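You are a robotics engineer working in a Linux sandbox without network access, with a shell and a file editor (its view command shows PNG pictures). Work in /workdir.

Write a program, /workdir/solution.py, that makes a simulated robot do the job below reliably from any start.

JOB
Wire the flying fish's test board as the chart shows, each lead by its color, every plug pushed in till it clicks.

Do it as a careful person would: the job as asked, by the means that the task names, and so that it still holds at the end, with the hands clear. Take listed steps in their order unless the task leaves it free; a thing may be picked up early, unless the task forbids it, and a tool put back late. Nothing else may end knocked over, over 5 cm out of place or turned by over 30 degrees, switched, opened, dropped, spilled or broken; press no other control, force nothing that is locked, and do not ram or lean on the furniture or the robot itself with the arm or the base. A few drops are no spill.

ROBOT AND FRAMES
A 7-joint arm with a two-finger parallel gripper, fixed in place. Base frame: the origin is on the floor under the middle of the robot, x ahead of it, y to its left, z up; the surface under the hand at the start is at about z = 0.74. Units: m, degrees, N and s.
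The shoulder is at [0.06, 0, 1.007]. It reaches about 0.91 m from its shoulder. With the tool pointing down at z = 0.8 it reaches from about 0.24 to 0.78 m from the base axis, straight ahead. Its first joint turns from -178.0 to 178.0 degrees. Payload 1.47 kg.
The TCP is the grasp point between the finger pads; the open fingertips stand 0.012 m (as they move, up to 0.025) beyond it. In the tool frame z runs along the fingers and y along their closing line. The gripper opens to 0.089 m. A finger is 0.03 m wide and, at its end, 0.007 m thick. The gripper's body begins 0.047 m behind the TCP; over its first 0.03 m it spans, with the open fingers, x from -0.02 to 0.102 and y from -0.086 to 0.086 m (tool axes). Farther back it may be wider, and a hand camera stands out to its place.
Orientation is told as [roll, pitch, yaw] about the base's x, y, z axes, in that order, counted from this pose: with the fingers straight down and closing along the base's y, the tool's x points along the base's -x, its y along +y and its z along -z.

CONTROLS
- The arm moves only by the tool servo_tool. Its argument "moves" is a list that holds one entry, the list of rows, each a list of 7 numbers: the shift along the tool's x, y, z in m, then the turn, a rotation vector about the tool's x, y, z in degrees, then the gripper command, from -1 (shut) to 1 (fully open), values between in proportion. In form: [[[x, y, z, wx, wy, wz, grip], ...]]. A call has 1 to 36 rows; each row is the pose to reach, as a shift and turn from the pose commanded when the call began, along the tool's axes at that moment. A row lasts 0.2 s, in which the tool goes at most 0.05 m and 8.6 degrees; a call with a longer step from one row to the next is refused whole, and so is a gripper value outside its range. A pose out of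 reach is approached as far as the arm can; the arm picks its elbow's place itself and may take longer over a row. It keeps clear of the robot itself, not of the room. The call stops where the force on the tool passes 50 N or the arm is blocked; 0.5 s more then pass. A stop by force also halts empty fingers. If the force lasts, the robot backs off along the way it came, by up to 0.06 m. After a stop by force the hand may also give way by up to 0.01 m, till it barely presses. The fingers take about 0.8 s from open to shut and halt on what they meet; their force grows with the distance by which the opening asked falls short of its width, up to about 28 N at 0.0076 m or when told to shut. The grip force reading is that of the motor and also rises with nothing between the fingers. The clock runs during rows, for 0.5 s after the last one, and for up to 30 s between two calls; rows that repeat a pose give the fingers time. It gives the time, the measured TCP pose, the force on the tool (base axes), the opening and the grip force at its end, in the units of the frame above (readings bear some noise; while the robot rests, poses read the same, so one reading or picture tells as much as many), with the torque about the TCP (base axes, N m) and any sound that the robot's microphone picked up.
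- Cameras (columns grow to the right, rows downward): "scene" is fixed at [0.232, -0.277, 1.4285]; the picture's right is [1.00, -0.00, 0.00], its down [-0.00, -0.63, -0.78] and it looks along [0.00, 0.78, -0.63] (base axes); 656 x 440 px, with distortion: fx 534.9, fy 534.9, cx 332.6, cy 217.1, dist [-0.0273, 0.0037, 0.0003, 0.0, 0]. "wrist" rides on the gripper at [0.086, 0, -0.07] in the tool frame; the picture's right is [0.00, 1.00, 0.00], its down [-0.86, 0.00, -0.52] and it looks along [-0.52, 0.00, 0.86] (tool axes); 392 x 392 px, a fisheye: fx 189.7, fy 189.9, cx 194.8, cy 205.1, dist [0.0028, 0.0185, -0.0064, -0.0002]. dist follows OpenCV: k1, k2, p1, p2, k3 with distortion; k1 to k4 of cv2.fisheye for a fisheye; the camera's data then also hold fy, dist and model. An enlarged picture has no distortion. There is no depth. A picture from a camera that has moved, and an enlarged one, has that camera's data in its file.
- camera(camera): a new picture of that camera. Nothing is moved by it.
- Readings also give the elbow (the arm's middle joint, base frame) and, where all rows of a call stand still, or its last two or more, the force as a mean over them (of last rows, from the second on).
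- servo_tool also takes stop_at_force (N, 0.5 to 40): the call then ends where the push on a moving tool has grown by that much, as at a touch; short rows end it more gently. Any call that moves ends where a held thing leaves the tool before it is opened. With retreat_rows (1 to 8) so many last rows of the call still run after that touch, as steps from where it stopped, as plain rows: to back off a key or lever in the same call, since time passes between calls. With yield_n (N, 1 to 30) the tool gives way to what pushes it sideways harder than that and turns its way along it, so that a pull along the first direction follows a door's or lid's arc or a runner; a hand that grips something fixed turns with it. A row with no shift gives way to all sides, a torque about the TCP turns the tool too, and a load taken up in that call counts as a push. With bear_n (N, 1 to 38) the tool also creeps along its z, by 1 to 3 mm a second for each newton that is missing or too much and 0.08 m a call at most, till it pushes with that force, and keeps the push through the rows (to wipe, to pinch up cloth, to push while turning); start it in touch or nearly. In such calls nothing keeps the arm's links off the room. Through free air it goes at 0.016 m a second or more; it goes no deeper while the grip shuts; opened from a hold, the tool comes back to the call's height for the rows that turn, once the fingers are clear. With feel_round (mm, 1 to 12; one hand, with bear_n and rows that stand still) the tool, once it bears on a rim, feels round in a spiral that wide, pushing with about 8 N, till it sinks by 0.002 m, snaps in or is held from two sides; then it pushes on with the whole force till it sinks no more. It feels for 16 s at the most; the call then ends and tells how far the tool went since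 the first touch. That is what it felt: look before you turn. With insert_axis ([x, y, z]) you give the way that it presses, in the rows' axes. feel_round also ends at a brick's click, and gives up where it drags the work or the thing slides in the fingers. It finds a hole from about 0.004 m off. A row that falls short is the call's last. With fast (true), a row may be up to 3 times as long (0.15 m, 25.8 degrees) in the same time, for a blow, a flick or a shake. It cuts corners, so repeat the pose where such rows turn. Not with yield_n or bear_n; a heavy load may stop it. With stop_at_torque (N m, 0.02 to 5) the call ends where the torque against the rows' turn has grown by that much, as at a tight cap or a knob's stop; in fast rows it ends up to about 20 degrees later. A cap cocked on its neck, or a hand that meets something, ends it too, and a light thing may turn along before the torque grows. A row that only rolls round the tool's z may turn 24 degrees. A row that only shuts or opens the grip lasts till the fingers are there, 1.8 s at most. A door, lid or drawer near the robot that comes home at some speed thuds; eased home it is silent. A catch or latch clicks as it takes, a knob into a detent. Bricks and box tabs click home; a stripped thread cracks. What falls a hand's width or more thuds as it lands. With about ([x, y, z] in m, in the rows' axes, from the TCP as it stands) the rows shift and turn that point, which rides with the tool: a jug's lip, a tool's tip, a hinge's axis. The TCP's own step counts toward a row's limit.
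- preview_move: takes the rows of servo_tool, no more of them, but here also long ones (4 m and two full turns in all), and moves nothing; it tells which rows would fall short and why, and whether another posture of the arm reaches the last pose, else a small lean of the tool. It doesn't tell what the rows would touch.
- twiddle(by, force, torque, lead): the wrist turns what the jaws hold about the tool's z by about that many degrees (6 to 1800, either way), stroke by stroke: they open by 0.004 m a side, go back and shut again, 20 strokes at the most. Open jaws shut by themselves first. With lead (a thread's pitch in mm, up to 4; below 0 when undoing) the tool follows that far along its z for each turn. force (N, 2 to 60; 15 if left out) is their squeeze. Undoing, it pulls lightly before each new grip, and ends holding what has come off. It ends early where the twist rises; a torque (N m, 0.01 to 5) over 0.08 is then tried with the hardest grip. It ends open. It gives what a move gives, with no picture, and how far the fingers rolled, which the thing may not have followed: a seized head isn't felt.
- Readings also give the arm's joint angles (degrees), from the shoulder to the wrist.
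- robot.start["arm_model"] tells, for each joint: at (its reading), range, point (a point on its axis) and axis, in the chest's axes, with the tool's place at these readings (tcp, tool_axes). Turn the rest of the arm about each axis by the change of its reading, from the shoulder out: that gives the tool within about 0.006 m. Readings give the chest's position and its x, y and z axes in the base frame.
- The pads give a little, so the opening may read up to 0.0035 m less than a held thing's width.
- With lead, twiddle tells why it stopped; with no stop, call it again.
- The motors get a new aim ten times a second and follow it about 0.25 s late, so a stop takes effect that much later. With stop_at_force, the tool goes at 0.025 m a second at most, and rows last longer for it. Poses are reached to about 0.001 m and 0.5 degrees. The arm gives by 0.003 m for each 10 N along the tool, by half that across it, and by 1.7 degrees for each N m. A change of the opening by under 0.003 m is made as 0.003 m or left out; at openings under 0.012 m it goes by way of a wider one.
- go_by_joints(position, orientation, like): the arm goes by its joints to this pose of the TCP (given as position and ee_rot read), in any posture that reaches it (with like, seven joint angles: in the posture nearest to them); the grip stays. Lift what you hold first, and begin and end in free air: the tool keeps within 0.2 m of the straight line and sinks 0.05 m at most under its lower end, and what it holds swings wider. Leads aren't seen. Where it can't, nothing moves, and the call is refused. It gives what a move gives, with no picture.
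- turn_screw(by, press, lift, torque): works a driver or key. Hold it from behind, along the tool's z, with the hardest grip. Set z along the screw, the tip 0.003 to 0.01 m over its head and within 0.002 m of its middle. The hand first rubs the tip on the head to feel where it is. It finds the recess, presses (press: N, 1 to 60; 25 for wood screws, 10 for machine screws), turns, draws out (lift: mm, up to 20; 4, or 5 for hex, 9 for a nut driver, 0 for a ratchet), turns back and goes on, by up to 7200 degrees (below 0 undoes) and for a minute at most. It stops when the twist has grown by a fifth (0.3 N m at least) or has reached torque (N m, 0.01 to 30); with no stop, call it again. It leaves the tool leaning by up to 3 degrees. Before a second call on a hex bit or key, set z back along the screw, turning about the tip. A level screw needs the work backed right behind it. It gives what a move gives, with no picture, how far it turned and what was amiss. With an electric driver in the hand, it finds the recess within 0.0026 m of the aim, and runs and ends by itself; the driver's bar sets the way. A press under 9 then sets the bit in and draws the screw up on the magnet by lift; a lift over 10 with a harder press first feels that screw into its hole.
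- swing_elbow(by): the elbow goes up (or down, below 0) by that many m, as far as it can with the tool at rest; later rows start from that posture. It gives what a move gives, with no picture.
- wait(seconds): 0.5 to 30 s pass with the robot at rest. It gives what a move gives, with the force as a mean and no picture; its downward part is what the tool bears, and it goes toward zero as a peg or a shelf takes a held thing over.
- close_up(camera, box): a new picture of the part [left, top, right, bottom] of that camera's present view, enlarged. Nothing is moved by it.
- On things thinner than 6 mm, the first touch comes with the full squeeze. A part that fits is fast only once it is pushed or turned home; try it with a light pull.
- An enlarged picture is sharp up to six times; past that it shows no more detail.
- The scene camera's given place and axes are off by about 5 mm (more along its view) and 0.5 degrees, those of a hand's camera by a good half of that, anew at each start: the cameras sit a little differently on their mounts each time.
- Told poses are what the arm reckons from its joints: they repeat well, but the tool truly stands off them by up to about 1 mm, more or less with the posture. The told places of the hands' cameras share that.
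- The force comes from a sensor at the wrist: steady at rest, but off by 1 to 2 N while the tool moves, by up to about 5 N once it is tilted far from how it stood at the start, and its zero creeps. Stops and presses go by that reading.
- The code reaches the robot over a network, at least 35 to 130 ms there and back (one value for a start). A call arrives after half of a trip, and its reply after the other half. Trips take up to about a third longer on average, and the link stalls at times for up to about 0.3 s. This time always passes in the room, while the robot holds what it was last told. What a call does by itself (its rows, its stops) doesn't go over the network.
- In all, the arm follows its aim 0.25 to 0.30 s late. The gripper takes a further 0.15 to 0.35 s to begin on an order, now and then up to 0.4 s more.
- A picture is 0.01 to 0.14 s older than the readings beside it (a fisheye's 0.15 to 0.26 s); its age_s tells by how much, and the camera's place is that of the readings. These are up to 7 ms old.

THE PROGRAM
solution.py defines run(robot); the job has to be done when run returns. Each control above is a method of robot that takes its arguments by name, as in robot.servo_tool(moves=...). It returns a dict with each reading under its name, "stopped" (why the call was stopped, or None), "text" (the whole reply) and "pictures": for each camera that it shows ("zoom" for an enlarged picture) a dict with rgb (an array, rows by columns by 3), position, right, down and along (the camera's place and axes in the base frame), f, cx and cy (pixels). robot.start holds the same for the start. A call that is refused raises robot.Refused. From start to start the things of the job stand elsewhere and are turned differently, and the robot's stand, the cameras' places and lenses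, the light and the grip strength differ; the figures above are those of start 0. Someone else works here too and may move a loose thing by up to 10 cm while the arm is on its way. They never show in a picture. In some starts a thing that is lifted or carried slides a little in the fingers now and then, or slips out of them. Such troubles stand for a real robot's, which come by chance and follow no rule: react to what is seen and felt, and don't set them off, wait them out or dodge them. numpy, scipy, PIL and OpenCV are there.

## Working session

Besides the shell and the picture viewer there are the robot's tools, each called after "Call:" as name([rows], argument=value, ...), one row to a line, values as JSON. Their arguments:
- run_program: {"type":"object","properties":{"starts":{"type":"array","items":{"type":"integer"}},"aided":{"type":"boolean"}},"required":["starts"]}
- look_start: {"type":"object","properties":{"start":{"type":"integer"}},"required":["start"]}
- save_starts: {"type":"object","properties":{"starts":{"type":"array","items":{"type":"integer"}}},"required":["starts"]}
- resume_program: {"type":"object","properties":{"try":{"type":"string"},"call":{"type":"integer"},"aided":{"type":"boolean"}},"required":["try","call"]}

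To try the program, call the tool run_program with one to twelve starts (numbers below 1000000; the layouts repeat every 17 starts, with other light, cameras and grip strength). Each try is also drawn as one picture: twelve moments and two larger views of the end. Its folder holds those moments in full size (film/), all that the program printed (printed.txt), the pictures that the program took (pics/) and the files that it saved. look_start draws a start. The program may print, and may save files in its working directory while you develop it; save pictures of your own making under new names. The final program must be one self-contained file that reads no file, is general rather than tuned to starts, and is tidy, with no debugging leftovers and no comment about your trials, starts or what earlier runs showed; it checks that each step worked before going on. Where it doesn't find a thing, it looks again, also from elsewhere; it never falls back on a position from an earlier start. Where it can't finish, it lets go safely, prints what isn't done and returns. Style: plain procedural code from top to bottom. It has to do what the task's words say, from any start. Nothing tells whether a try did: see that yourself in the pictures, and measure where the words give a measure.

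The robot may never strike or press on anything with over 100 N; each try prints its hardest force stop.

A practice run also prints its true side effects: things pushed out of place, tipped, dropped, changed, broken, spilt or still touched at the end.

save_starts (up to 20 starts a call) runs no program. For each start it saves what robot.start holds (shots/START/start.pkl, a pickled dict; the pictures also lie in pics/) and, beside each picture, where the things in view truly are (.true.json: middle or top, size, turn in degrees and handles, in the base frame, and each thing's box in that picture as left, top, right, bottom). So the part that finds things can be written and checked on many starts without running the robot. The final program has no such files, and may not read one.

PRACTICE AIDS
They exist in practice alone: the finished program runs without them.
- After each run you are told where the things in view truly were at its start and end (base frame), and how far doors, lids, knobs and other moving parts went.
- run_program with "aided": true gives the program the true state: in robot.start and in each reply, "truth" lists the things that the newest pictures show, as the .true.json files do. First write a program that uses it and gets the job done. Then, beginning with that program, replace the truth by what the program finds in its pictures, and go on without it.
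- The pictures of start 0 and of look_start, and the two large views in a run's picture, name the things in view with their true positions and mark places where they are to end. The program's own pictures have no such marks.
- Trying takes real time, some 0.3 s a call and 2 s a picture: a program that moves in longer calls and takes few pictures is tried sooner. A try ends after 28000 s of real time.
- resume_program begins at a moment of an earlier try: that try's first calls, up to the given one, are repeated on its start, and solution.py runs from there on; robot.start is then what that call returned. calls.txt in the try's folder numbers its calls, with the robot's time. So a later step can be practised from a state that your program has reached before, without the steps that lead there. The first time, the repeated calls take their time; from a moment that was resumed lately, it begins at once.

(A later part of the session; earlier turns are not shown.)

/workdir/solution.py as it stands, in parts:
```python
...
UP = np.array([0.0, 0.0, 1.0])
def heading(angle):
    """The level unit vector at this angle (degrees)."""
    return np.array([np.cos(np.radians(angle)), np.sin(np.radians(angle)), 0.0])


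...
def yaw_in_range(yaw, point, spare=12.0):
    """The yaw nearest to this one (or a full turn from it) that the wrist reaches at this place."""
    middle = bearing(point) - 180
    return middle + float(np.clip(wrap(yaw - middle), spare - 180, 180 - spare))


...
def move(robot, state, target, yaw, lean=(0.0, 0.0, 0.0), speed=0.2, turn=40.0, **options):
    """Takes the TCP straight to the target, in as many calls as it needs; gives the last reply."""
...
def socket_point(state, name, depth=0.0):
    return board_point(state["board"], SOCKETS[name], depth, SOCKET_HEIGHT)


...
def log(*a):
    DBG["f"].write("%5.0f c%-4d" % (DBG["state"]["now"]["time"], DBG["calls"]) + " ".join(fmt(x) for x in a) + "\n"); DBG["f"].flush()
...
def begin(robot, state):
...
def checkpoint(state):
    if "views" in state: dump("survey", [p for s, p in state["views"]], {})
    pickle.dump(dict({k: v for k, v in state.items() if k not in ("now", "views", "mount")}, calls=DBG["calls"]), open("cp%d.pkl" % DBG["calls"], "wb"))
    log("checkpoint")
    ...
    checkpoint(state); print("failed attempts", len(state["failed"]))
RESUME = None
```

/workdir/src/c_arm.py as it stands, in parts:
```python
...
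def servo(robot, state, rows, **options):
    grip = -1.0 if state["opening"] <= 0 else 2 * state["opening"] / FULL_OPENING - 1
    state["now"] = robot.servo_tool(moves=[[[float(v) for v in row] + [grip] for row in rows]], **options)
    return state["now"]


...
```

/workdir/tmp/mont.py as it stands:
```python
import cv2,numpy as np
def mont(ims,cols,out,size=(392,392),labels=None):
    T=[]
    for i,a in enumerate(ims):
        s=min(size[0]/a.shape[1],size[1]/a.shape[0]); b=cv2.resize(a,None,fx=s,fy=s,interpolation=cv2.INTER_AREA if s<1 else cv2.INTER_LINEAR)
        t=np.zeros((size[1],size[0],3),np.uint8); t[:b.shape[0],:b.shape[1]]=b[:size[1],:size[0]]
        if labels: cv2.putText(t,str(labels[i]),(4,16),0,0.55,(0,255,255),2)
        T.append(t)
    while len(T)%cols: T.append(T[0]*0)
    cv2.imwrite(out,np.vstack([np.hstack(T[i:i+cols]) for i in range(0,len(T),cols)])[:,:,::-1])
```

```bash
cd /workdir && cat src/g_pick.py src/h_plug.py src/i_run.py src/z_debug.py tmp/load.py
```

```text
NOSE_IN_HAND = np.array([0.021, 0.0, TIP - PLUG_RADIUS])
# One side of the nearly shut hand, from the fingertip up: how far it stands out beyond the pad, its z, its half width.
FINGER_OUTLINE = np.array([(0.0, TIP, 0.015), (0.0075, TIP, 0.015), (0.0075, 0.0175, 0.015), (0.014, 0.0175, 0.015),
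                           (0.014, -0.012, 0.015), (0.018, -0.018, 0.01), (0.029, -0.029, 0.007), (0.052, -0.038, 0.007)])


def hand_points(opening):
    """Points on the underside of the hand and its camera, in the tool frame."""
    steps = np.arange(0, len(FINGER_OUTLINE) - 0.99, 0.2)
    out, z, half = (np.interp(steps, np.arange(len(FINGER_OUTLINE)), column) for column in FINGER_OUTLINE.T)
    fingers = [np.stack([x * half, side * (opening / 2 + out), z], 1) for x in (-1, -0.33, 0.33, 1) for side in (-1, 1)]
    return np.vstack(fingers + [box_corners((-0.02, 0.02), (-0.05, 0.0, 0.05), (-0.045,)),
                                box_corners((0.075, 0.102), (-0.017, 0.0, 0.017), (-0.058,))])


def clearance(state, points):
    """The least distance from these points to the board and to what is plugged into it."""
    blocks = [(*BASE_SPAN, BASE_FRONT, 0.07, BASE_HEIGHT + 0.001)]
    blocks += [(left, right, 0.0, MODULE_DEPTH, MODULE_HEIGHT) for left, right, _, _ in MODULES]
    blocks += [(left, right, 0.036, MODULE_DEPTH, MODULE_HEIGHT + 0.016) for left, right, _, _ in MODULES[1:]]
    blocks += [(SOCKETS[name] - 0.006, SOCKETS[name] + 0.006, -0.04, 0.0, SOCKET_HEIGHT + 0.006) for name in state["seated"]]
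    left, right, front, back, top = np.array(blocks).T[:, :, None]
    s, d, h = board_coords(state["board"], points)
    gaps = np.array([np.maximum(left - s, s - right), np.maximum(front - d, d - back), h - top])
    return (np.linalg.norm(np.maximum(gaps, 0), axis=0) + np.minimum(gaps.max(0), 0)).min()


def clutter_map(pic, plug, table):
    """Where other cables lie round the plug: a millimetre a cell, the nose at row 30 and column 75."""
    along, side, _ = plug_frame(plug["axis"] * [1, 1, 0] / np.linalg.norm(plug["axis"][:2]))
    corner = np.append(plug["nose"][:2], table + 0.004) - 0.075 * along - 0.03 * side
    grid = plane(corner, 0.001 * along, 0.001 * side, 120, 61)
    pixels = project(pic, grid.reshape(-1, 3))
    per_mm = pic["f"] / ((plug["nose"] - pic["position"]) @ pic["along"]) / 1000
    outside = np.minimum(plug_distance(pic, pixels, plug["nose"], plug["axis"]),
                         part_distance(pic, pixels, plug["nose"], plug["axis"], PIN_PART)).reshape(61, 120) / per_mm
    clutter = np.zeros((61, 120))
    for colour, values in pic["maps"].items():
        flat = np.nan_to_num(sample(pic, grid, values))
        if colour == plug["colour"]:
            flat[outside < 2.0] = 0
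            flat[24:37, :40] = 0
        elif colour == "black":
            flat[(outside > -1.0) & (outside < 3.0)] = 0
            flat[26:35, 73:87] = 0
        clutter = np.maximum(clutter, flat)
    return clutter


def plan_grip(state, pic, plug):
    """The cheapest way to set the fingers down round a plug without landing on a cable or touching the board.

    They may land ahead of their place or behind it and slide there, which pushes crossing cables away."""
    table = state["board"]["origin"][2]
    clutter = clutter_map(pic, plug, table)
    along, side, _ = plug_frame(plug["axis"] * [1, 1, 0] / np.linalg.norm(plug["axis"][:2]))
    facing = np.degrees(np.arctan2(along[1], along[0])) - 180
    yaw = yaw_in_range(facing, plug["nose"], 8.0)
    askew = 0.03 * np.radians(abs(wrap(yaw - facing)))
    options = []
    for left in (8.5, 11.0, 14.0):
        for right in (8.5, 11.0, 14.0):
            rows = np.arange(61) - 30
            under = (rows > left - 2) & (rows < left + 9) | (rows < 2 - right) & (rows > -right - 9)
            between = (rows <= left - 2) & (rows >= 2 - right)
            for ahead in (0, 6, 12, 18, 24, 30, 36, -8, -16, -24, -32):
                columns = slice(37 + ahead, 72 + ahead)
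                cost = clutter[under, columns].sum() + 0.7 * clutter[between, columns].sum()
                cost += (0.3 * ahead + 4) * (ahead > 0) + (10 - 0.4 * ahead) * (ahead < 0)
                cost += 0.8 * (abs(left - 11) + abs(right - 11))
                if ahead:
                    cost += 0.1 * clutter[between, 37:72].sum()
                for roll in (0, -5, 5, -10, 10):
                    options.append((cost + 1.5 * abs(roll), left / 1000 + askew, right / 1000 + askew, ahead / 1000, roll))
    for cost, left, right, ahead, roll in sorted(options):
        axes, hand = upright(yaw, (roll, 0, 0)), hand_points(left + right)
        lowest = table - (hand @ axes[2]).min()
        place = plug["nose"] - axes @ NOSE_IN_HAND
        place[2] = max(lowest, place[2] - 0.001)
        landing = place + ahead * along + (left - right) / 2 * side
        if min(clearance(state, where + hand @ axes.T) for where in (place, landing)) > 0.0015:
            return {"cost": cost, "yaw": yaw, "lean": (roll, 0, 0), "opening": left + right, "place": place,
                    "landing": landing, "ahead": ahead, "along": along, "lowest": lowest}
    return None


def inspect_plug(robot, state, plug):
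    """Finds the plug afresh in two close views and fits its pose. Gives it and the view from above, or None."""
    board, pics = state["board"], []
    facing = np.degrees(np.arctan2(plug["axis"][1], plug["axis"][0])) - 180
    yaw = yaw_in_range(facing, plug["nose"])
    along, side, _ = plug_frame(plug["axis"])
    side = side * (1 if side @ heading(board["angle"] + 90) < 0 else -1)
    middle = plug["nose"] - 0.015 * along
    for aside in (0.07, 0.0):
        travel(robot, state, camera_over(middle + 0.02 * along + aside * side + 0.18 * UP, yaw), yaw)
        pics.append(close_look(robot, state, middle + 0.05 * np.array([along, -along, side, -side])))
    s, d, _ = board_coords(board, middle)
    seen = find_plugs(pics[1], board, plug["colour"], (s - 0.07, s + 0.07), (d - 0.07, d + 0.07))
    seen = [one for one in seen if np.linalg.norm(one["nose"] - 0.015 * one["axis"] - middle) < 0.025]
    if not seen:
        return None
    fitted = fit_plug(pics, seen[0], np.array([0.02, 0.02, 0.01, 0.5, 0.2]))
    dump("inspect", pics, fitted)  #D
    log("   fit", plug["colour"], board_coords(board, fitted["nose"]), fitted["axis"], "score", fitted["score"], fitted["filled"], fitted["misfit"], truth_error(state, fitted))  #D
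    return (fitted, pics[1]) if fitted["filled"] > 0.5 else None


def grip_plug(robot, state, plug, plan):
    """Sets the fingers down as planned and shuts them. Tells whether they hold just a plug."""
    yaw, lean, landing, place = plan["yaw"], plan["lean"], plan["landing"], plan["place"].copy()
    outward = -upright(yaw, lean)[:, 2]
    state["opening"] = plan["opening"]
    move(robot, state, landing + 0.075 * outward, yaw, lean)
    move(robot, state, landing + 0.016 * outward, yaw, lean)
    flat = place[2] < plan["lowest"] + 0.002
    reply = move(robot, state, landing - (0.004 if flat else 0.0) * outward, yaw, lean, speed=0.012, stop_at_force=2.0)
    short = reply["position"][2] - plan["lowest"]
    log("   down", reply["position"] - landing, "short", short, bool(reply["stopped"]), reply["ft_force"])  #D
    if reply["position"][2] > place[2] + 0.003:
        return False
    if np.linalg.norm(landing - place) > 0.004:
        place[2] = reply["position"][2] + 0.0007
        move(robot, state, np.append(reply["position"][:2], place[2]), yaw, lean)
        if plan["ahead"] < 0:
            move(robot, state, place + 0.02 * plan["along"], yaw, lean, speed=0.025, stop_at_force=6.0)
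        move(robot, state, place, yaw, lean, speed=0.025, stop_at_force=6.0)
    width = set_opening(robot, state, 0.0)["grip_width"]
    log("   width", width, state["now"]["ft_force"])  #D
    return 0.0095 < width < 0.0135


def let_go(robot, state):
    """Opens a little and draws the fingers straight out."""
    now = set_opening(robot, state, max(0.02, state["now"]["grip_width"] + 0.006) if state["opening"] == 0 else state["opening"])
    axes, yaw = tool_axes(now), wrist_yaw(now)
    lean = Rotation.from_matrix(upright(yaw).T @ axes).as_rotvec(degrees=True)
    move(robot, state, now["position"] - 0.06 * axes[:, 2], yaw, lean, speed=0.08)


CARRY_HEIGHT = 0.075        # of the TCP over the table


def holding(state):
    return 0.009 < state["now"]["grip_width"] < 0.015


def carry(robot, state, target, yaw, lean=(0.0, 0.0, 0.0)):
    """Moves the held plug, stopping if its cable pulls. Tells whether it arrived, still held."""
    reply = move(robot, state, target, yaw, lean, speed=0.05, turn=25.0, stop_at_force=5.0)
    log("   carry stopped", reply["stopped"], reply["ft_force"], reply["grip_width"]) if reply["stopped"] or not holding(state) else None  #D
    return holding(state) and np.linalg.norm(reply["position"] - target) < 0.005


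def lift_clear(robot, state):
    """Lifts the held plug to the carrying height, and away from the board."""
    board, now = state["board"], state["now"]
    s, d, _ = board_coords(board, now["position"])
    return carry(robot, state, board_point(board, s, min(d, -0.07), CARRY_HEIGHT), wrist_yaw(now))


def plug_in_hand(robot, state, colour):
    """The held plug's nose and axis in the tool frame, from a close view; None if no plug shows."""
    axes, tcp = tool_axes(state["now"]), np.array(state["now"]["position"])
    pic = close_look(robot, state, tcp + box_corners((-0.02, 0.042), (-0.016, 0.016), (0.02,)) @ axes.T)
    fingers = [box_corners((-0.017, 0.017), (side * 0.005, side * 0.03), (-0.03, TIP + 0.002)) for side in (-1, 1)]
    pic["fingers"] = outline(pic, tcp + fingers[0] @ axes.T) | outline(pic, tcp + fingers[1] @ axes.T)
    guesses = []
    for x in np.arange(0.006, 0.042, 0.002):
        for tip in range(-40, 41, 10):
            nose = tcp + axes @ [x, 0.0, NOSE_IN_HAND[2] - x * np.tan(np.radians(tip))]
            axis = axes @ [np.cos(np.radians(tip)), 0.0, -np.sin(np.radians(tip))]
            lines = nose + plane(np.zeros(3), -0.002 * axis, 0.008 * axes[:, 1], 22, 2) + 0.01 * axis - 0.004 * axes[:, 1]
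            seen = np.nan_to_num(sample(pic, lines, pic["maps"][colour])).mean(0)
            guesses.append((seen[4:19].sum() - seen[:4].sum() - seen[20:].sum() - 0.02 * abs(tip), len(guesses), nose, axis))
    _, _, nose, axis = max(guesses)
    plug = fit_plug([pic], {"colour": colour, "nose": nose, "axis": axis}, np.array([0.02, 0.002, 0.004, 0.03, 0.3]))
    dump("hand", [pic], plug)  #D
    nose, axis = axes.T @ (plug["nose"] - tcp), axes.T @ plug["axis"]
    log("   in hand", nose, "tip", np.degrees(-np.arcsin(axis[2])), plug["filled"], plug["misfit"], truth_error(state, plug))  #D
    return (nose, axis) if plug["filled"] > 0.5 else None


def push_in(robot, state, name, nose, axis):
    """Sets the held plug's pin before the socket and pushes it home. Tells whether it clicked there."""
    board = state["board"]
    inward = heading(board["angle"] + 90)
    yaw = yaw_in_range(board["angle"] - 90, socket_point(state, name))
    lean = (0.0, np.degrees(np.arcsin(axis[2])), 0.0)
    home = socket_point(state, name) - upright(yaw, lean) @ (nose * [1, 0, 1]) + state["aim"]
    if not carry(robot, state, home - 0.03 * inward + 0.015 * UP, yaw, lean):
        return False
    for force, radius in ((28, 4), (38, 7)):
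        if not carry(robot, state, home - (PIN_LENGTH + 0.003) * inward, yaw, lean):
            return False
        before = state["now"]
        reply = servo(robot, state, [[0.0] * 6] * 5, bear_n=force, feel_round=radius,
                      insert_axis=[float(v) for v in tool_axes(before).T @ inward])
        reached = reply["position"] + tool_axes(reply) @ nose - socket_point(state, name)
        log("   push", name, "t", reply["time"] - before["time"], "nose", reached @ np.c_[heading(board["angle"]), inward, UP], reply.get("heard"), reply["ft_force"], reply.get("mean force"), reply["ee_rot"], reply["stopped"])  #D
        if "snap" in reply["text"] and reached @ inward > -0.005:
            return True
        if not holding(state):
            return False
    return False


def put_down(robot, state):
    """Lays the held plug on the nearest bare spot of the table."""
    board, now = state["board"], state["now"]
    yaw, spots = wrist_yaw(now), []
    here = board_coords(board, now["position"])
    for s in here[0] + np.arange(-0.15, 0.151, 0.015):
        pic = min(state["views"], key=lambda view: abs(view[0] - s))[1]
        taken = np.max(list(pic["maps"].values()), axis=0)
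        for d in np.arange(-0.2, -0.089, 0.015):
            spot = board_point(board, s, d, 0.0)
            patch = plane(spot - 0.04 * heading(yaw) - 0.026 * heading(yaw + 90), 0.002 * heading(yaw), 0.002 * heading(yaw + 90), 36, 27)
            covered = np.nan_to_num(sample(pic, patch, taken), nan=1.0).mean()
            spots.append((covered + 0.2 * np.hypot(s - here[0], d - here[1]), s, d))
    _, s, d = min(spots)
    log("   put down at", s, d)  #D
    if holding(state):
        carry(robot, state, board_point(board, here[0], min(here[1], -0.06), here[2]), yaw)
        carry(robot, state, board_point(board, s, d, max(here[2], 0.05)), yaw)
        low = np.append(state["now"]["position"][:2], board["origin"][2] + TIP + 0.001)
        move(robot, state, low, yaw, speed=0.02, stop_at_force=3.0)
    let_go(robot, state)


CHART = [("red", "BATTERY", "SWITCH IN"), ("black", "SWITCH OUT", "RECEIVER PWR"), ("yellow", "RECEIVER 1", "POD"),
         ("blue", "RECEIVER 2", "TAIL"), ("green", "RECEIVER 3", "LAMP")]


def choose(state, loose):
    """The plug to take next and its socket: uncovered plugs first, begun leads next, then those nearest the board."""
    board, options = state["board"], []
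    for plug in loose:
        plug.update(fit_plug([plug["pic"]], plug, np.array([0.01, 0.01, 0.0003, 0.3, 0.01])))
        plan = plan_grip(state, plug["pic"], plug)
        plug["cost"] = 150 if plan is None else min(plan["cost"], 100)
        plug["cost"] += sum(40 for spot in state["failed"] if np.linalg.norm(spot - plug["nose"]) < 0.015)
    for colour, *sockets in CHART:
        free = [name for name in sockets if name not in state["seated"]]
        plugs = [plug for plug in loose if plug["colour"] == colour]
        for plug in plugs:
            others = [other for other in plugs if other is not plug]
            s, d, _ = board_coords(board, plug["nose"])
            cost = plug["cost"] - 150 * d - 25 * (len(free) == 1)
            name = min(free, key=lambda name: abs(SOCKETS[name] - s))
            if others:
                mean_axis = plug["axis"] + others[0]["axis"]
                on_left = np.cross(mean_axis, plug["nose"] - others[0]["nose"])[2] > 0
                name = free[0 if on_left else 1]
                cost += 0.4 * others[0]["cost"]
                cost += 150 * max(0.0, np.linalg.norm(others[0]["nose"] - socket_point(state, name)) - 0.25)
            log("   option", colour, name, (s, d), "score", plug["score"], "grip", plug["cost"], "cost", cost)  #D
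            options.append((cost, len(options), plug, name))
    return min(options)[2:]


def wire_plug(robot, state, plug, name):
    """Takes one plug from the table to its socket. Tells whether it clicked in; the hand ends empty either way."""
    board = state["board"]
    found = inspect_plug(robot, state, plug)
    plan = found and plan_grip(state, found[1], found[0])
    log("   plan", plan and {k: v for k, v in plan.items() if k in ("cost", "yaw", "lean", "opening", "ahead")})  #D
    if not plan:
        return False
    if not grip_plug(robot, state, found[0], plan):
        let_go(robot, state)
        return False
    before = board_point(board, SOCKETS[name], -0.08, CARRY_HEIGHT)
    if lift_clear(robot, state) and carry(robot, state, before, yaw_in_range(board["angle"] - 90, before)):
        held = plug_in_hand(robot, state, plug["colour"])
        if held and held[0][0] > 0.0165 and abs(held[1][2]) < 0.26 and push_in(robot, state, name, *held):
            let_go(robot, state)
            return True
    put_down(robot, state)
    return False


def run(robot):
    start = robot.start
    axes, camera = tool_axes(start), start["pictures"]["wrist"]
    mount = dict(camera, position=axes.T @ (camera["position"] - start["position"]),
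                 **{name: axes.T @ camera[name] for name in ("right", "down", "along")})
    state = {"now": start, "opening": 0.0, "mount": mount, "board": {"origin": 0.74 * UP}, "seated": {}, "failed": [],
             "aim": np.zeros(3)}
    begin(robot, state)  #D
    if "error" not in state:  #D
      if not locate_board(robot, state):
        print("Not done: the board was not found.")
        return
    for _ in range(16):
        checkpoint(state)  #D
        loose = survey(robot, state)
        if len(state["seated"]) == len(SOCKETS) or not loose:
            break
        plug, name = choose(state, loose)
        log("TAKE", plug["colour"], name)  #D
        if wire_plug(robot, state, plug, name):
            state["seated"][name] = plug["colour"]
        else:
            log("   FAILED")  #D
            state["failed"].append(plug["nose"])
    missing = [name for name in SOCKETS if name not in state["seated"]]
    print("Not done: no plug in " + ", ".join(missing) + "." if missing else "All ten plugs are in.")
    finish(state)  #D


import pickle, os
DBG = {"n": 0, "calls": 0, "f": None}
def fmt(v):
    if isinstance(v, dict): return "{" + ", ".join(k + ":" + fmt(x) for k, x in v.items()) + "}"
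    if isinstance(v, (list, tuple, np.ndarray)): return "[" + " ".join(fmt(x) for x in v) + "]"
    if isinstance(v, (float, np.floating)): return ("%.4f" if abs(v) < 0.7 else "%.3f" if abs(v) < 2 else "%.1f") % v
    return str(v)
def log(*a):
    DBG["f"].write("%5.0f c%-4d" % (DBG["state"]["now"]["time"], DBG["calls"]) + " ".join(fmt(x) for x in a) + "\n"); DBG["f"].flush()
def slim(pic): return {k: v for k, v in pic.items() if k != "maps"}
def dump(tag, pics, plug):
    DBG["n"] += 1
    st = DBG["state"]
    pickle.dump({"pics": [slim(p) for p in pics], "plug": {k: v for k, v in plug.items() if k != "pic"}, "time": st["now"]["time"],
                 "state": {k: st[k] for k in ("board", "table tint", "seated", "error")}, "now": {k: v for k, v in st["now"].items() if k != "pictures"}},
                open("d%03d_%s.pkl" % (DBG["n"], tag), "wb"))
def truth_error(state, plug):
    T = [t for t in DBG.get("truth", []) if t["name"] == plug["colour"] + " plug"]
    if not T: return ""
    m = plug["nose"] - 0.014 * plug["axis"]; t = min(T, key=lambda t: np.linalg.norm(t["centre"] - m))
    return "err " + fmt(plug_frame(plug["axis"]) @ (m - t["centre"])) + " tilt %s" % t["tilt"]
def begin(robot, state):
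    DBG["f"] = open("log.txt", "w"); DBG["state"] = state
    for name in ("servo_tool", "camera", "close_up", "wait", "preview_move", "go_by_joints"):
        def wrapped(*a, _f=getattr(robot, name), **k):
            r = _f(*a, **k); DBG["calls"] += 1
            if r.get("truth"): DBG["truth"] = r["truth"]
            if r.get("heard") and not k.get("feel_round"): log("   HEARD", r["heard"])
            return r
        setattr(robot, name, wrapped)
    if RESUME:
        saved = pickle.loads(RESUME); state.update(saved); DBG["calls"] = saved["calls"]
def checkpoint(state):
    if "views" in state: dump("survey", [p for s, p in state["views"]], {})
    pickle.dump(dict({k: v for k, v in state.items() if k not in ("now", "views", "mount")}, calls=DBG["calls"]), open("cp%d.pkl" % DBG["calls"], "wb"))
    log("checkpoint")
def finish(state):
    checkpoint(state); print("failed attempts", len(state["failed"]))
import pickle,sys,glob,json
from mont import mont
exec(''.join(open(f).read() for f in sorted(glob.glob('src/[a-y]_*.py'))))
np.set_printoptions(suppress=True,linewidth=200)
COL={'red':(255,0,0),'yellow':(255,255,0),'blue':(0,80,255),'green':(0,200,0),'black':(255,255,255)}
def painted(p): return np.clip(sum(p['maps'][c][...,None]*np.array(v) for c,v in COL.items()),0,255).astype(np.uint8)
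def bright(a): return np.clip(a*(190/np.percentile(a,90)),0,255).astype(np.uint8)
def overlay(q,f,size=240,maps=False,half=0.035):
    c=project(q,f['nose']-0.014*f['axis'])[0]; k=size/(2*half*q['f']/((f['nose']-q['position'])@q['along']))
    M=np.array([[k,0,size/2-k*c[0]],[0,k,size/2-k*c[1]]])
    im=cv2.warpAffine(painted(q) if maps else bright(q['rgb']),M,(size,size))
    r,cc=np.mgrid[:size,:size]; px=(np.stack([cc.ravel(),r.ravel()],1)-size/2)/k+c
    for d,col in ((plug_distance(q,px,f['nose'],f['axis']),(255,0,255)),(part_distance(q,px,f['nose'],f['axis'],PIN_PART),(0,255,255))):
        im[(np.abs(d)*k<0.5).reshape(size,size)]=col
    return im
```

```bash
cd /workdir && ls runs/011_start1 runs/011_start1/film; cat runs/011_start1/log.txt | grep -v option | cut -c1-260; cat runs/011_start1/printed.txt | head -50
```

```text
runs/011_start1:
calls.txt
cp103.pkl
cp132.pkl
cp144.pkl
cp169.pkl
cp193.pkl
cp205.pkl
cp230.pkl
cp25.pkl
cp254.pkl
cp266.pkl
cp294.pkl
cp306.pkl
cp318.pkl
cp330.pkl
cp342.pkl
cp54.pkl
cp78.pkl
d001_inspect.pkl
d002_hand.pkl
d003_survey.pkl
d004_inspect.pkl
d005_hand.pkl
d006_survey.pkl
d007_inspect.pkl
d008_hand.pkl
d009_survey.pkl
d010_inspect.pkl
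d011_hand.pkl
d012_survey.pkl
d013_inspect.pkl
d014_survey.pkl
d015_inspect.pkl
d016_hand.pkl
d017_survey.pkl
d018_inspect.pkl
d019_hand.pkl
d020_survey.pkl
d021_inspect.pkl
d022_survey.pkl
d023_inspect.pkl
d024_hand.pkl
d025_survey.pkl
d026_inspect.pkl
d027_hand.pkl
d028_survey.pkl
d029_inspect.pkl
d030_survey.pkl
d031_inspect.pkl
d032_hand.pkl
d033_survey.pkl
d034_inspect.pkl
d035_survey.pkl
d036_inspect.pkl
d037_survey.pkl
d038_inspect.pkl
d039_survey.pkl
d040_inspect.pkl
d041_survey.pkl
film
film.png
log.txt
pics
printed.txt
solution.py

runs/011_start1/film:
00_0s.png
01_19s.png
02_47s.png
03_95s.png
04_120s.png
05_154s.png
06_203s.png
07_259s.png
08_327s.png
09_441s.png
10_550s.png
11_664s.png
    3 c3   board {origin:[0.4113 0.4412 0.740], angle:-45.4} 0.796
    9 c5   table 0.739
   35 c25  calibrated {origin:[0.4108 0.4447 0.739], angle:-45.1} [0.0014 0.0007 0.0057 -0.0058 0.0060 -0.0007] 45 10
   35 c25  checkpoint
   47 c33  survey
   47 c33  TAKE green LAMP
   57 c37     fit green [0.2627 -0.0963 0.0065] [0.4270 -0.904 -0.0096] score 1.441 1.000 0.1342 err [-0.0003 0.0004 -0.0000] tilt 90
   57 c37     plan {cost:0.0000, yaw:-244.7, lean:[0 0 0], opening:0.0220, ahead:0.0000}
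   63 c40     down [0.0003 0.0002 0.0006] short 0.0006 True [0.0000 0.2000 0.1000]
   64 c41     width 0.0125 [-0.2000 0.3000 0.0000]
   73 c45     in hand [0.0187 0.0014 0.0224] tip 0.1470 1.000 0.1375 err [-0.0026 -0.0017 -0.0027] tilt 90
   95 c48     push LAMP t 17.5 nose [0.0009 -0.0057 -0.0015] None [-8.8 -5.2 -9.2] [-5.3 -5.5 -0.5000] [2.6 -1.900 -134.9] None
   96 c49     carry stopped stopped in row 2: the force on the tool changed by as much as was asked; the commanded pose now lies on the row's line, as far along as the tool got [-3.6 -1.500 -0.800] 0.0125
   96 c49     put down at 0.3487 -0.0950
   97 c50     carry stopped stopped in row 1: the force on the tool changed by as much as was asked; the commanded pose now lies on the row's line, as far along as the tool got [-2.4 -0.900 -1.300] 0.0125
   98 c51     carry stopped stopped in row 1: the force on the tool changed by as much as was asked; the commanded pose now lies on the row's line, as far along as the tool got [-0.900 -0.2000 -0.6000] 0.0125
  102 c54     FAILED
  102 c54  checkpoint
  113 c62  survey
  113 c62  TAKE blue RECEIVER 2
  122 c66     fit blue [0.1726 -0.1341 0.0065] [0.868 -0.4969 -0.0081] score 1.394 1.000 0.1292 err [-0.0002 -0.0004 -0.0001] tilt 90
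  122 c66     plan {cost:0.0000, yaw:-209.8, lean:[0 0 0], opening:0.0220, ahead:0.0000}
  128 c69     down [0.0002 -0.0006 0.0006] short 0.0006 True [-0.3000 -0.2000 0.2000]
  129 c70     width 0.0125 [-0.1000 0.1000 0.1000]
  137 c73     in hand [0.0142 0.0008 0.0236] tip 4.0 1.000 0.1292 err [-0.0065 -0.0007 -0.0051] tilt 90
  137 c73     put down at 0.1553 -0.0950
  148 c78     FAILED
  148 c78  checkpoint
  160 c87  survey
  160 c87  TAKE blue RECEIVER 2
  170 c91     fit blue [0.1711 -0.0813 0.0055] [0.999 -0.0233 -0.0224] score 1.422 1.000 0.1340 err [0.0001 -0.0005 -0.0009] tilt 90
  170 c91     plan {cost:0.0000, yaw:-181.3, lean:[0 0 0], opening:0.0220, ahead:0.0000}
  176 c94     down [-0.0001 0.0004 0.0007] short 0.0007 True [-0.2000 -0.3000 0.1000]
  178 c95     width 0.0125 [-0.1000 -0.4000 -0.3000]
  184 c98     in hand [0.0162 0.0005 0.0229] tip 3.7 1.000 0.1256 err [-0.0055 -0.0011 -0.0042] tilt 90
  184 c98     put down at -0.0104 -0.1400
  197 c103    FAILED
  197 c103 checkpoint
  209 c112 survey
  209 c112 TAKE blue RECEIVER 2
  219 c116    fit blue [-0.0096 -0.1188 0.0058] [0.6478 0.762 -0.0116] score 1.384 1.000 0.1255 err [-0.0003 -0.0014 -0.0008] tilt 90
  219 c116    plan {cost:0.0000, yaw:-130.4, lean:[0 0 0], opening:0.0220, ahead:0.0000}
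  225 c119    down [0.0003 0.0000 0.0004] short 0.0004 True [-0.1000 -0.5000 0.2000]
  226 c120    width 0.0125 [-0.2000 -0.5000 -0.2000]
  234 c123    in hand [0.0201 0.0011 0.0198] tip 2.5 1.000 0.0470 err [-0.0016 -0.0009 -0.0013] tilt 90
  246 c126    push RECEIVER 2 t 7.4 nose [0.0001 -0.0046 0.0008] None [-0.5000 -0.5000 -0.700] [-9.6 -8.9 1.680] [-1.100 -10.1 -134.5] stopped in row 5: it sank and bears again, or is held from two sides; the commanded pose is now the measured one
  247 c127    carry stopped stopped in row 2: the force on the tool changed by as much as was asked; the commanded pose now lies on the row's line, as far along as the tool got [-3.4 -3.2 1.800] 0.0125
  247 c127    put down at 0.1548 -0.0950
  248 c128    carry stopped stopped in row 2: the force on the tool changed by as much as was asked; the commanded pose now lies on the row's line, as far along as the tool got [-0.6000 -0.2000 -1.500] 0.0125
  249 c129    carry stopped stopped in row 1: the force on the tool changed by as much as was asked; the commanded pose now lies on the row's line, as far along as the tool got [-0.1000 0.800 -2.5] 0.0125
  253 c132    FAILED
  253 c132 checkpoint
  266 c140 survey
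  266 c140 TAKE black SWITCH OUT
  276 c144    fit black [-0.0572 -0.0893 0.0059] [-0.756 0.6545 0.0272] score 1.145 0.4909 0.2505 err [-0.0021 -0.0004 -0.0011] tilt 90
  276 c144    plan None
  276 c144    FAILED
  276 c144 checkpoint
  289 c152 survey
  289 c152 TAKE red BATTERY
  300 c156    fit red [-0.0497 -0.1750 0.0080] [0.4507 -0.893 -0.0122] score 1.451 1.000 0.1359 err [-0.0000 -0.0005 0.0015] tilt 90
  300 c156    plan {cost:0.0000, yaw:-243.2, lean:[0 0 0], opening:0.0220, ahead:0.0000}
  307 c159    down [0.0006 -0.0001 -0.0004] short 0.0006 True [-0.4000 -0.3000 -0.2000]
  308 c160    width 0.0125 [-0.5000 0.1000 -0.5000]
  318 c164    in hand [0.0190 0.0009 0.0223] tip -0.6309 1.000 0.0389 err [-0.0017 -0.0012 -0.0031] tilt 90
  327 c167    push BATTERY t 4.0 nose [0.0000 -0.0016 -0.0019] snap [-2.7 -2.9 1.000] [-7.7 -8.2 0.910] [0.6000 -3.5 -135.2] stopped in row 5: it sank and bears again, or is held from two sides; the commanded pose is now the measured one
  330 c169 checkpoint
  341 c177 survey
  341 c177 TAKE red SWITCH IN
  352 c181    fit red [-0.0662 -0.2217 0.0060] [0.6627 -0.749 -0.0078] score 1.404 1.000 0.1365 err [-0.0004 0.0002 -0.0006] tilt 90
  352 c181    plan {cost:0.0000, yaw:-228.5, lean:[0 0 0], opening:0.0220, ahead:0.0000}
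  358 c184    down [-0.0004 0.0002 0.0007] short 0.0007 True [-0.5000 -0.2000 -0.4000]
  360 c185    width 0.0125 [-0.5000 -0.3000 -0.2000]
  369 c188    in hand [0.0207 0.0013 0.0199] tip 1.920 1.000 0.0402 err [-0.0010 -0.0015 -0.0011] tilt 90
  377 c191    push SWITCH IN t 4.2 nose [0.0005 -0.0012 0.0006] snap [-1.600 -1.100 -1.000] [-8.0 -8.3 2.3] [0.4000 -6.5 -135.2] stopped in row 5: it sank and bears again, or is held from two sides; the commanded pose is now the measured one
  380 c193 checkpoint
  391 c201 survey
  391 c201 TAKE black RECEIVER PWR
  400 c205    fit black [-0.0608 -0.0336 0.0019] [-0.739 0.6727 -0.0350] score 1.053 0.4232 0.2478 err [-0.0019 -0.0013 -0.0043] tilt 90
  400 c205    plan None
  400 c205    FAILED
  400 c205 checkpoint
  414 c213 survey
  414 c213 TAKE yellow RECEIVER 1
  423 c217    fit yellow [0.2699 -0.1944 0.0059] [-0.4330 0.901 -0.0091] score 1.453 1.000 0.1603 err [-0.0020 -0.0012 -0.0007] tilt 90
  423 c217    plan {cost:0.0000, yaw:-64.3, lean:[0 0 0], opening:0.0220, ahead:0.0000}
  429 c220    down [0.0005 0.0009 0.0004] short 0.0004 True [-0.6000 -0.4000 -0.4000]
  430 c221    width 0.0125 [-0.5000 -0.3000 -0.5000]
  446 c225    in hand [0.0232 0.0012 0.0189] tip 2.4 1.000 0.0386 err [0.0000 -0.0017 -0.0002] tilt 90
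  454 c228    push RECEIVER 1 t 4.2 nose [0.0002 0.0007 0.0006] snap [-1.100 -0.1000 -1.000] [-8.3 -8.0 2.6] [-0.2000 -6.0 -134.8] stopped in row 5: it sank and bears again, or is held from two sides; the commanded pose is now the measured one
  457 c230 checkpoint
  470 c238 survey
  470 c238 TAKE yellow POD
  478 c242    fit yellow [0.3187 -0.1241 0.0052] [0.931 -0.3631 -0.0320] score 1.464 1.000 0.1977 err [0.0002 -0.0004 -0.0010] tilt 90
  478 c242    plan {cost:2.8, yaw:-201.3, lean:[0 0 0], opening:0.0195, ahead:0.0000}
  485 c245    down [0.0002 0.0004 0.0007] short 0.0007 True [-1.100 0.2000 -0.1000]
  486 c246    width 0.0125 [-0.900 0.1000 -0.4000]
  493 c249    in hand [0.0192 0.0010 0.0222] tip -1.045 1.000 0.0466 err [-0.0024 -0.0018 -0.0026] tilt 90
  501 c252    push POD t 3.9 nose [0.0001 -0.0008 -0.0020] snap [-1.600 -0.3000 -0.4000] [-8.9 -6.4 2.0] [-1.000 -2.2 -134.8] stopped in row 5: it sank and bears again, or is held from two sides; the commanded pose is now the measured one
  504 c254 checkpoint
  515 c262 survey
  515 c262 TAKE black SWITCH OUT
  523 c266    fit black [-0.0575 -0.0886 0.0040] [-0.741 0.6712 -0.0335] score 1.076 0.4254 0.2285 err [-0.0017 -0.0008 -0.0023] tilt 90
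  523 c266    plan None
  523 c266    FAILED
  523 c266 checkpoint
  535 c274 survey
  535 c274 TAKE blue TAIL
  544 c278    fit blue [0.1889 -0.1588 0.0068] [0.818 -0.5751 -0.0107] score 1.444 1.000 0.1281 err [0.0003 0.0001 0.0003] tilt 90
  544 c278    plan {cost:0.0000, yaw:-215.1, lean:[0 0 0], opening:0.0220, ahead:0.0000}
  550 c281    down [0.0003 -0.0004 0.0006] short 0.0006 True [-0.700 -0.4000 0.1000]
  551 c282    width 0.0125 [-1.000 -0.2000 -0.1000]
  558 c285    in hand [0.0184 0.0008 0.0204] tip 2.8 1.000 0.0891 err [-0.0019 -0.0009 -0.0023] tilt 90
  574 c288    push TAIL t 11.5 nose [0.0001 -0.0058 0.0013] None [-1.100 -1.000 -1.000] [-8.2 -7.5 0.840] [-1.200 -11.0 -134.7] stopped in row 5: it sank and bears again, or is held from two sides; the commanded pose is now the measured one
  576 c289    carry stopped stopped in row 2: the force on the tool changed by as much as was asked; the commanded pose now lies on the row's line, as far along as the tool got [-3.7 -3.6 1.100] 0.0125
  576 c289    put down at 0.1546 -0.0950
  577 c290    carry stopped stopped in row 2: the force on the tool changed by as much as was asked; the commanded pose now lies on the row's line, as far along as the tool got [-2.8 -2.3 1.000] 0.0125
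  578 c291    carry stopped stopped in row 1: the force on the tool changed by as much as was asked; the commanded pose now lies on the row's line, as far along as the tool got [-2.2 -2.5 -0.800] 0.0125
  582 c294    FAILED
  582 c294 checkpoint
  592 c302 survey
  592 c302 TAKE black RECEIVER PWR
  601 c306    fit black [-0.0606 -0.0343 0.0041] [-0.742 0.6704 -0.0198] score 1.033 0.4173 0.2319 err [-0.0022 -0.0007 -0.0024] tilt 90
  601 c306    plan None
  601 c306    FAILED
  601 c306 checkpoint
  613 c314 survey
  613 c314 TAKE black SWITCH OUT
  622 c318    fit black [-0.0571 -0.0883 0.0039] [-0.737 0.6744 -0.0364] score 1.098 0.4400 0.2100 err [-0.0020 -0.0011 -0.0023] tilt 90
  622 c318    plan None
  622 c318    FAILED
  622 c318 checkpoint
  634 c326 survey
  634 c326 TAKE black RECEIVER PWR
  642 c330    fit black [-0.0607 -0.0346 0.0043] [-0.745 0.6672 -0.0123] score 0.972 0.2976 0.2553 err [-0.0021 -0.0004 -0.0023] tilt 90
  642 c330    plan None
  642 c330    FAILED
  642 c330 checkpoint
  655 c338 survey
  655 c338 TAKE black SWITCH OUT
  664 c342    fit black [-0.0574 -0.0885 0.0045] [-0.742 0.6696 -0.0211] score 1.020 0.4229 0.2284 err [-0.0018 -0.0009 -0.0020] tilt 90
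  664 c342    plan None
  664 c342    FAILED
  664 c342 checkpoint
Not done: no plug in SWITCH OUT, RECEIVER PWR, RECEIVER 2, RECEIVER 3, TAIL, LAMP.
failed attempts 12
```

View /workdir/start0/pics/000_scene.png

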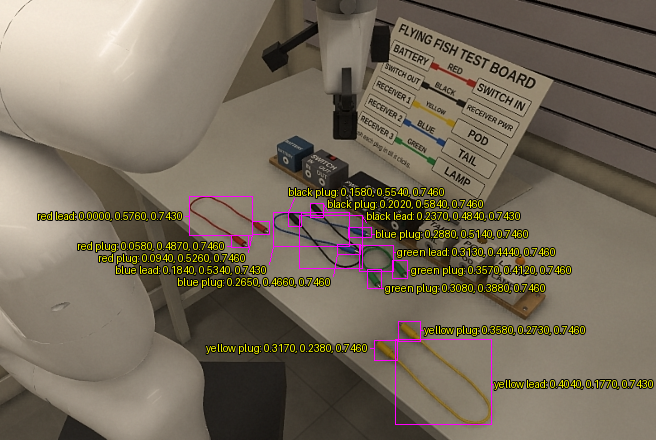

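```bash
cd /workdir && ls runs/011_start1/pics | wc -l; ls runs/011_start1/pics | head -20; sed -n 40,52p runs/011_start1/calls.txt | cut -c1-300; cat shots/1/pics/*scene*.true.json | head -c 1500; cat tmp/mont.py; python3 - <<'E'
import pickle
d=pickle.load(open('/workdir/runs/011_start1/d002_hand.pkl','rb'))
print(d['now'].keys()); print(d['now']['text']); print(d['pics'][0]['rgb'].shape, d['pics'][0]['f']); print([t for t in d['now'].get('truth',[]) if 'green' in t['name']])
E
```

```text
236
000_scene.json
000_scene.png
000_wrist.json
000_wrist.png
001_scene.json
001_scene.png
003_wrist.json
003_wrist.png
010_wrist.json
010_wrist.png
012_wrist.json
012_wrist.png
014_wrist.json
014_wrist.png
017_wrist.json
017_wrist.png
019_wrist.json
019_wrist.png
021_wrist.json
021_wrist.png
40 63.0 s servo_tool
41 64.3 s servo_tool
42 67.1 s servo_tool
43 71.8 s servo_tool
44 73.2 s servo_tool
45 73.4 s close_up
46 75.7 s servo_tool
47 77.5 s servo_tool
48 95.0 s servo_tool
49 96.1 s servo_tool
50 97.3 s servo_tool
51 98.4 s servo_tool
52 99.4 s servo_tool
{"time_s": 0.0, "things": [{"name": "red lead", "centre": [0.176, 0.449, 0.743], "corners": [[0.237, 0.387, 0.746], [0.166, 0.512, 0.742], [0.128, 0.492, 0.742], [0.189, 0.363, 0.746]], "top_z": 0.746, "box": [204, 345, 316, 409]}, {"name": "red plug", "centre": [0.198, 0.345, 0.746], "size": [0.012, 0.012, 0.046], "yaw": -153.0, "tilt": 90, "foot_top_z": [0.74, 0.752], "box": [314, 360, 345, 374]}, {"name": "red plug", "centre": [0.246, 0.369, 0.746], "size": [0.012, 0.012, 0.046], "yaw": -153.0, "tilt": 90, "foot_top_z": [0.74, 0.752], "box": [300, 335, 329, 348]}, {"name": "black lead", "centre": [0.411, 0.366, 0.743], "corners": [[0.44, 0.311, 0.742], [0.469, 0.34, 0.742], [0.367, 0.441, 0.746], [0.332, 0.4, 0.746]], "top_z":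 0.746, "box": [277, 254, 355, 302]}, {"name": "black plug", "centre": [0.316, 0.414, 0.746], "size": [0.012, 0.012, 0.046], "yaw": 49.0, "tilt": 90, "foot_top_z": [0.74, 0.752], "box": [278, 301, 300, 317]}, {"name": "black plug", "centre": [0.352, 0.455, 0.746], "size": [0.012, 0.012, 0.046], "yaw": 49.0, "tilt": 90, "foot_top_z": [0.74, 0.752], "box": [255, 286, 278, 302]}, {"name": "yellow lead", "centre": [0.538, 0.025, 0.743], "corners": [[0.581, -0.026, 0.742], [0.526, 0.11, 0.746], [0.478, 0.087, 0.746], [0.55, -0.041, 0.742]], "top_z": 0.746, "box": [463, 222, 540, 253]}, {"name": "yellow plug", "centre": [0.469, 0.105, 0.746], "size": [0.012, 0.012, 0.046], "yaw": 26.0, "tilt": 90, "foot_top_z": [0.74, 0.752], "box": [459, 250, 481, 260]}, {import cv2,numpy as np
def mont(ims,cols,out,size=(392,392),labels=None):
    T=[]
    for i,a in enumerate(ims):
        s=min(size[0]/a.shape[1],size[1]/a.shape[0]); b=cv2.resize(a,None,fx=s,fy=s,interpolation=cv2.INTER_AREA if s<1 else cv2.INTER_LINEAR)
        t=np.zeros((size[1],size[0],3),np.uint8); t[:b.shape[0],:b.shape[1]]=b[:size[1],:size[0]]
        if labels: cv2.putText(t,str(labels[i]),(4,16),0,0.55,(0,255,255),2)
        T.append(t)
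    while len(T)%cols: T.append(T[0]*0)
    cv2.imwrite(out,np.vstack([np.hstack(T[i:i+cols]) for i in range(0,len(T),cols)])[:,:,::-1])
dict_keys(['stopped', 'text', 'time', 'position', 'ee_rot', 'ft_force', 'ft_torque', 'grip_width', 'finger_force', 'joint angles', 'elbow', "joints allow a turn about the tool's z of", 'chest position', 'chest axes', 'truth'])
time: 73.2
position: [0.601, 0.1407, 0.8147]
ee_rot: [0.1, -0.1, -135.1]
ft_force: [-0.5, -0.1, -0.3]
ft_torque: [0.01, -0.06, 0.0]
grip_width: 0.0125
finger_force: 28.0
joint angles: [9.2, 27.7, 6.0, 106.1, -4.0, 46.4, -27.6]
elbow: [0.2391, 0.0352, 1.2421]
joints allow a turn about the tool's z of: [240.0, -180.0]
chest position: [0.0001, 0.0, 1.0069]
chest axes: [[1.0, 0.0, 0.0], [0.0, 1.0, 0.0], [0.0, 0.0, 1.0]]
(392, 392, 3) 862.8
[{'name': 'green lead', 'centre': [0.505, 0.142, 0.757], 'corners': [[0.591, 0.131, 0.795], [0.55, 0.218, 0.746], [0.467, 0.18, 0.743], [0.475, 0.089, 0.754]], 'top_z': 0.796}, {'name': 'green plug', 'centre': [0.606, 0.146, 0.795], 'size': [0.012, 0.012, 0.046], 'yaw': -46.0, 'tilt': 90, 'foot_top_z': [0.789, 0.802]}, {'name': 'green plug', 'centre': [0.57, 0.219, 0.746], 'size': [0.012, 0.012, 0.046], 'yaw': -89.0, 'tilt': 90, 'foot_top_z': [0.74, 0.752]}]
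```

```bash
cd /workdir && cat > build.sh <<'E'
#!/bin/bash
# build.sh [checkpoint.pkl [experiment.py]] : development build;  build.sh final : without the debug lines
cd /workdir
if [ "$1" = final ]; then cat src/[a-y]_*.py | grep -v '#D$' > solution.py
else cat src/[a-z]_*.py > solution.py
python3 -c "
import sys
print('RESUME =', repr(open(sys.argv[1],'rb').read()) if len(sys.argv)>1 and sys.argv[1]!='-' else None)" $1 >> solution.py
[ -n "$2" ] && cat $2 >> solution.py
fi
python3 -m py_compile solution.py
E
cat > tmp/x1.py <<'E'
def run(robot):
    state = {"now": robot.start, "opening": 0.0}
    begin(robot, state)
    board = state["board"]; name = "LAMP"
    inward, along = heading(board["angle"] + 90), heading(board["angle"])
    B = np.c_[along, inward, UP]
    yaw = yaw_in_range(board["angle"] - 90, socket_point(state, name))
    home = socket_point(state, name) - 0.021 * inward; home[2] = 0.7931
    move(robot, state, home - 0.02 * inward, yaw, speed=0.05)
    for ds, dz in [(a, 0) for a in (-3, -2, -1.3, -0.6, 0, 0.6, 1.3, 2, 3)] + [(0, a) for a in (-3, -2, -1.3, -0.6, 0.6, 1.3, 2, 3)]:
        h = home + ds / 1000 * along + dz / 1000 * UP
        r0 = move(robot, state, h - 0.012 * inward, yaw, speed=0.03)
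        r = move(robot, state, h - 0.001 * inward, yaw, speed=0.01, stop_at_force=6.0)
        log("probe", ds, dz, "start", (r0["position"] - home) @ B * 1000, "at", (r["position"] - home) @ B * 1000, "F", (np.array(r["ft_force"]) - r0["ft_force"]) @ B, r["ee_rot"], bool(r["stopped"]), r.get("heard"))
        move(robot, state, r["position"] - (0.013 + (r["position"] - home) @ inward) * inward, yaw, speed=0.03)
E
./build.sh runs/011_start1/cp25.pkl tmp/x1.py
```

```text
(no output)
```

Call:
resume_program(try="011_start1", call=45, aided=true)

```text
start 1: the program ran to its end; ended at 141 s after 52 calls; force stops 0; side effects: tb green lead a is still touched; picture: runs/012_start1/film.png
truly, at the start (base frame, m): red lead middle [0.176, 0.449, 0.743]; red plug middle [0.198, 0.345, 0.746], turned -153.0 degrees; red plug middle [0.246, 0.369, 0.746], turned -153.0 degrees; black lead middle [0.411, 0.366, 0.743]; black plug middle [0.316, 0.414, 0.746], turned 49.0 degrees; black plug middle [0.352, 0.455, 0.746], turned 49.0 degrees; yellow lead middle [0.538, 0.025, 0.743]; yellow plug middle [0.469, 0.105, 0.746], turned 26.0 degrees; yellow plug middle [0.517, 0.129, 0.746], turned 26.0 degrees; blue lead middle [0.323, 0.263, 0.743]; blue plug middle [0.399, 0.188, 0.746], turned -120.0 degrees; blue plug middle [0.426, 0.235, 0.746], turned -120.0 degrees; green lead middle [0.479, 0.275, 0.743]; green plug middle [0.522, 0.203, 0.746], turned -155.0 degrees; green plug middle [0.571, 0.226, 0.746], turned -155.0 degrees; wiring chart middle [0.731, 0.515, 0.873], turned -45.0 degrees
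truly, at the end (base frame, m): red lead middle [0.176, 0.449, 0.743]; red plug middle [0.198, 0.345, 0.746], turned -153.0 degrees; red plug middle [0.246, 0.369, 0.746], turned -153.0 degrees; black lead middle [0.411, 0.366, 0.743]; black plug middle [0.316, 0.414, 0.746], turned 49.0 degrees; black plug middle [0.352, 0.455, 0.746], turned 49.0 degrees; yellow lead middle [0.538, 0.025, 0.743]; yellow plug middle [0.468, 0.105, 0.746], turned 26.0 degrees; yellow plug middle [0.517, 0.129, 0.746], turned 26.0 degrees; blue lead middle [0.323, 0.263, 0.743]; blue plug middle [0.399, 0.188, 0.746], turned -120.0 degrees; blue plug middle [0.426, 0.235, 0.746], turned -120.0 degrees; green lead middle [0.555, 0.121, 0.751]; green plug middle [0.638, 0.178, 0.777], turned -45.0 degrees; green plug middle [0.571, 0.218, 0.746], turned -58.0 degrees; wiring chart middle [0.731, 0.515, 0.873], turned -45.0 degrees
```

```bash
cd /workdir; cat runs/012_start1/log.txt
```

```text
   78 c28  probe -3 0 start [-2.6 -12.2 -0.1000] at [-1.151 -7.3 0.3000] F [1.907 2.1 -0.4000] [0.1000 -0.2000 -135.4] True None
   82 c31  probe -2 0 start [-1.923 -12.3 0.0000] at [-0.870 -5.6 0.2000] F [1.907 2.3 -1.100] [0.0000 -0.1000 -135.2] True None
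   86 c34  probe -1.300 0 start [-1.852 -12.7 -0.4000] at [-0.867 -8.0 0.1000] F [0.4237 0.5661 0.0000] [0.0000 -0.1000 -135.2] True None
   90 c37  probe -0.6000 0 start [-0.3683 -11.6 -0.800] at [-0.798 -6.1 0.2000] F [-0.0012 1.131 0.3000] [0.0000 -0.2000 -135.2] True None
   94 c40  probe 0 0 start [0.1277 -12.5 0.3000] at [-0.6548 -8.1 -0.2000] F [-1.344 0.776 0.3000] [0.2000 0.1000 -134.8] True None
   98 c43  probe 0.6000 0 start [0.1980 -12.2 -0.5000] at [-0.4462 -4.7 -0.1000] F [0.3502 3.2 -1.300] [-0.2000 -0.2000 -134.5] True None
  102 c46  probe 1.300 0 start [1.895 -12.0 -0.2000] at [-0.5147 -6.8 -0.3000] F [-1.275 1.696 -0.4000] [0.0000 0.1000 -134.8] True None
  105 c49  probe 2 0 start [1.753 -11.6 -0.700] at [1.679 -8.0 -0.2000] F [0.0706 0.0708 -0.3000] [-0.2000 -0.2000 -135.2] True None
  109 c52  probe 3 0 start [2.8 -12.2 0.1000] at [4.0 -8.6 -0.3000] F [0.0009 -0.849 0.3000] [-0.1000 -0.5000 -135.3] True None
  113 c55  probe 0 -3 start [-0.2967 -12.4 -3.3] at [-0.3009 -8.4 -3.4] F [0.0712 -0.4949 -0.1000] [0.4000 0.0000 -135.3] True None
  117 c58  probe 0 -2 start [-0.2267 -11.7 -1.500] at [-0.5861 -6.1 -1.000] F [-1.556 0.2812 2.1] [-0.1000 0.1000 -134.9] True None
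  121 c61  probe 0 -1.300 start [0.0568 -12.3 -0.900] at [-0.728 -5.4 -0.800] F [0.776 1.486 -0.2000] [-0.2000 -0.1000 -135.0] True None
  125 c64  probe 0 -0.6000 start [0.1979 -12.0 -1.400] at [-0.5849 -7.3 -0.700] F [-0.921 1.625 0.2000] [0.1000 -0.2000 -134.9] True None
  129 c67  probe 0 0.6000 start [-0.0853 -11.7 0.900] at [-0.4441 -6.7 -0.3000] F [-0.850 1.272 -0.2000] [-0.3000 0.0000 -134.8] True None
  132 c70  probe 0 1.300 start [-0.0853 -11.7 1.000] at [-0.3717 -8.3 0.1000] F [-0.778 0.3527 -1.600] [-0.4000 -0.3000 -134.9] True None
  136 c73  probe 0 2 start [-0.0851 -11.9 2.0] at [-0.6551 -7.8 0.3000] F [-0.3548 1.202 -1.500] [-0.1000 -0.1000 -135.0] True None
  140 c76  probe 0 3 start [-0.3674 -12.4 2.4] at [-0.726 -7.7 0.900] F [-0.0013 1.273 -1.400] [0.0000 -0.1000 -135.0] True None
```

```bash
cd /workdir && cat > tmp/x1.py <<'E'
def run(robot):
    state = {"now": robot.start, "opening": 0.0}
    begin(robot, state)
    board = state["board"]; name = "LAMP"
    inward, along = heading(board["angle"] + 90), heading(board["angle"])
    B = np.c_[along, inward, UP]
    yaw = yaw_in_range(board["angle"] - 90, socket_point(state, name))
    home = socket_point(state, name) - 0.021 * inward - 0.0007 * along; home[2] = 0.7929
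    move(robot, state, home - 0.02 * inward, yaw, speed=0.05)
    def show(tag, r, r0):
        log(tag, "at", (r["position"] - home) @ B * 1000, "F", (np.array(r["ft_force"]) - r0["ft_force"]) @ B, r["ee_rot"], r["stopped"], r.get("heard"))
    for ds, dz in [(0, 0), (1.5, 0), (0, -1.5), (0, 1.5), (-1.5, -1.5)]:
        h = home + ds / 1000 * along + dz / 1000 * UP
        r0 = move(robot, state, h - 0.012 * inward, yaw, speed=0.03)
        r0 = move(robot, state, h - 0.012 * inward, yaw, speed=0.03)
        show("start %s %s" % (ds, dz), r0, r0)
        for k in range(14):
            r = servo(robot, state, [[0.0015, 0, 0, 0, 0, 0]])
            show("  in %d" % k, r, r0)
            if r.get("heard") or np.linalg.norm(r["ft_force"]) > 36: break
        for k in range(14):
            r = servo(robot, state, [[-0.002, 0, 0, 0, 0, 0]])
            show("  out %d" % k, r, r0)
            if (r["position"] - home) @ inward < -0.011: break
E
./build.sh runs/011_start1/cp25.pkl tmp/x1.py
```

```text
(no output)
```

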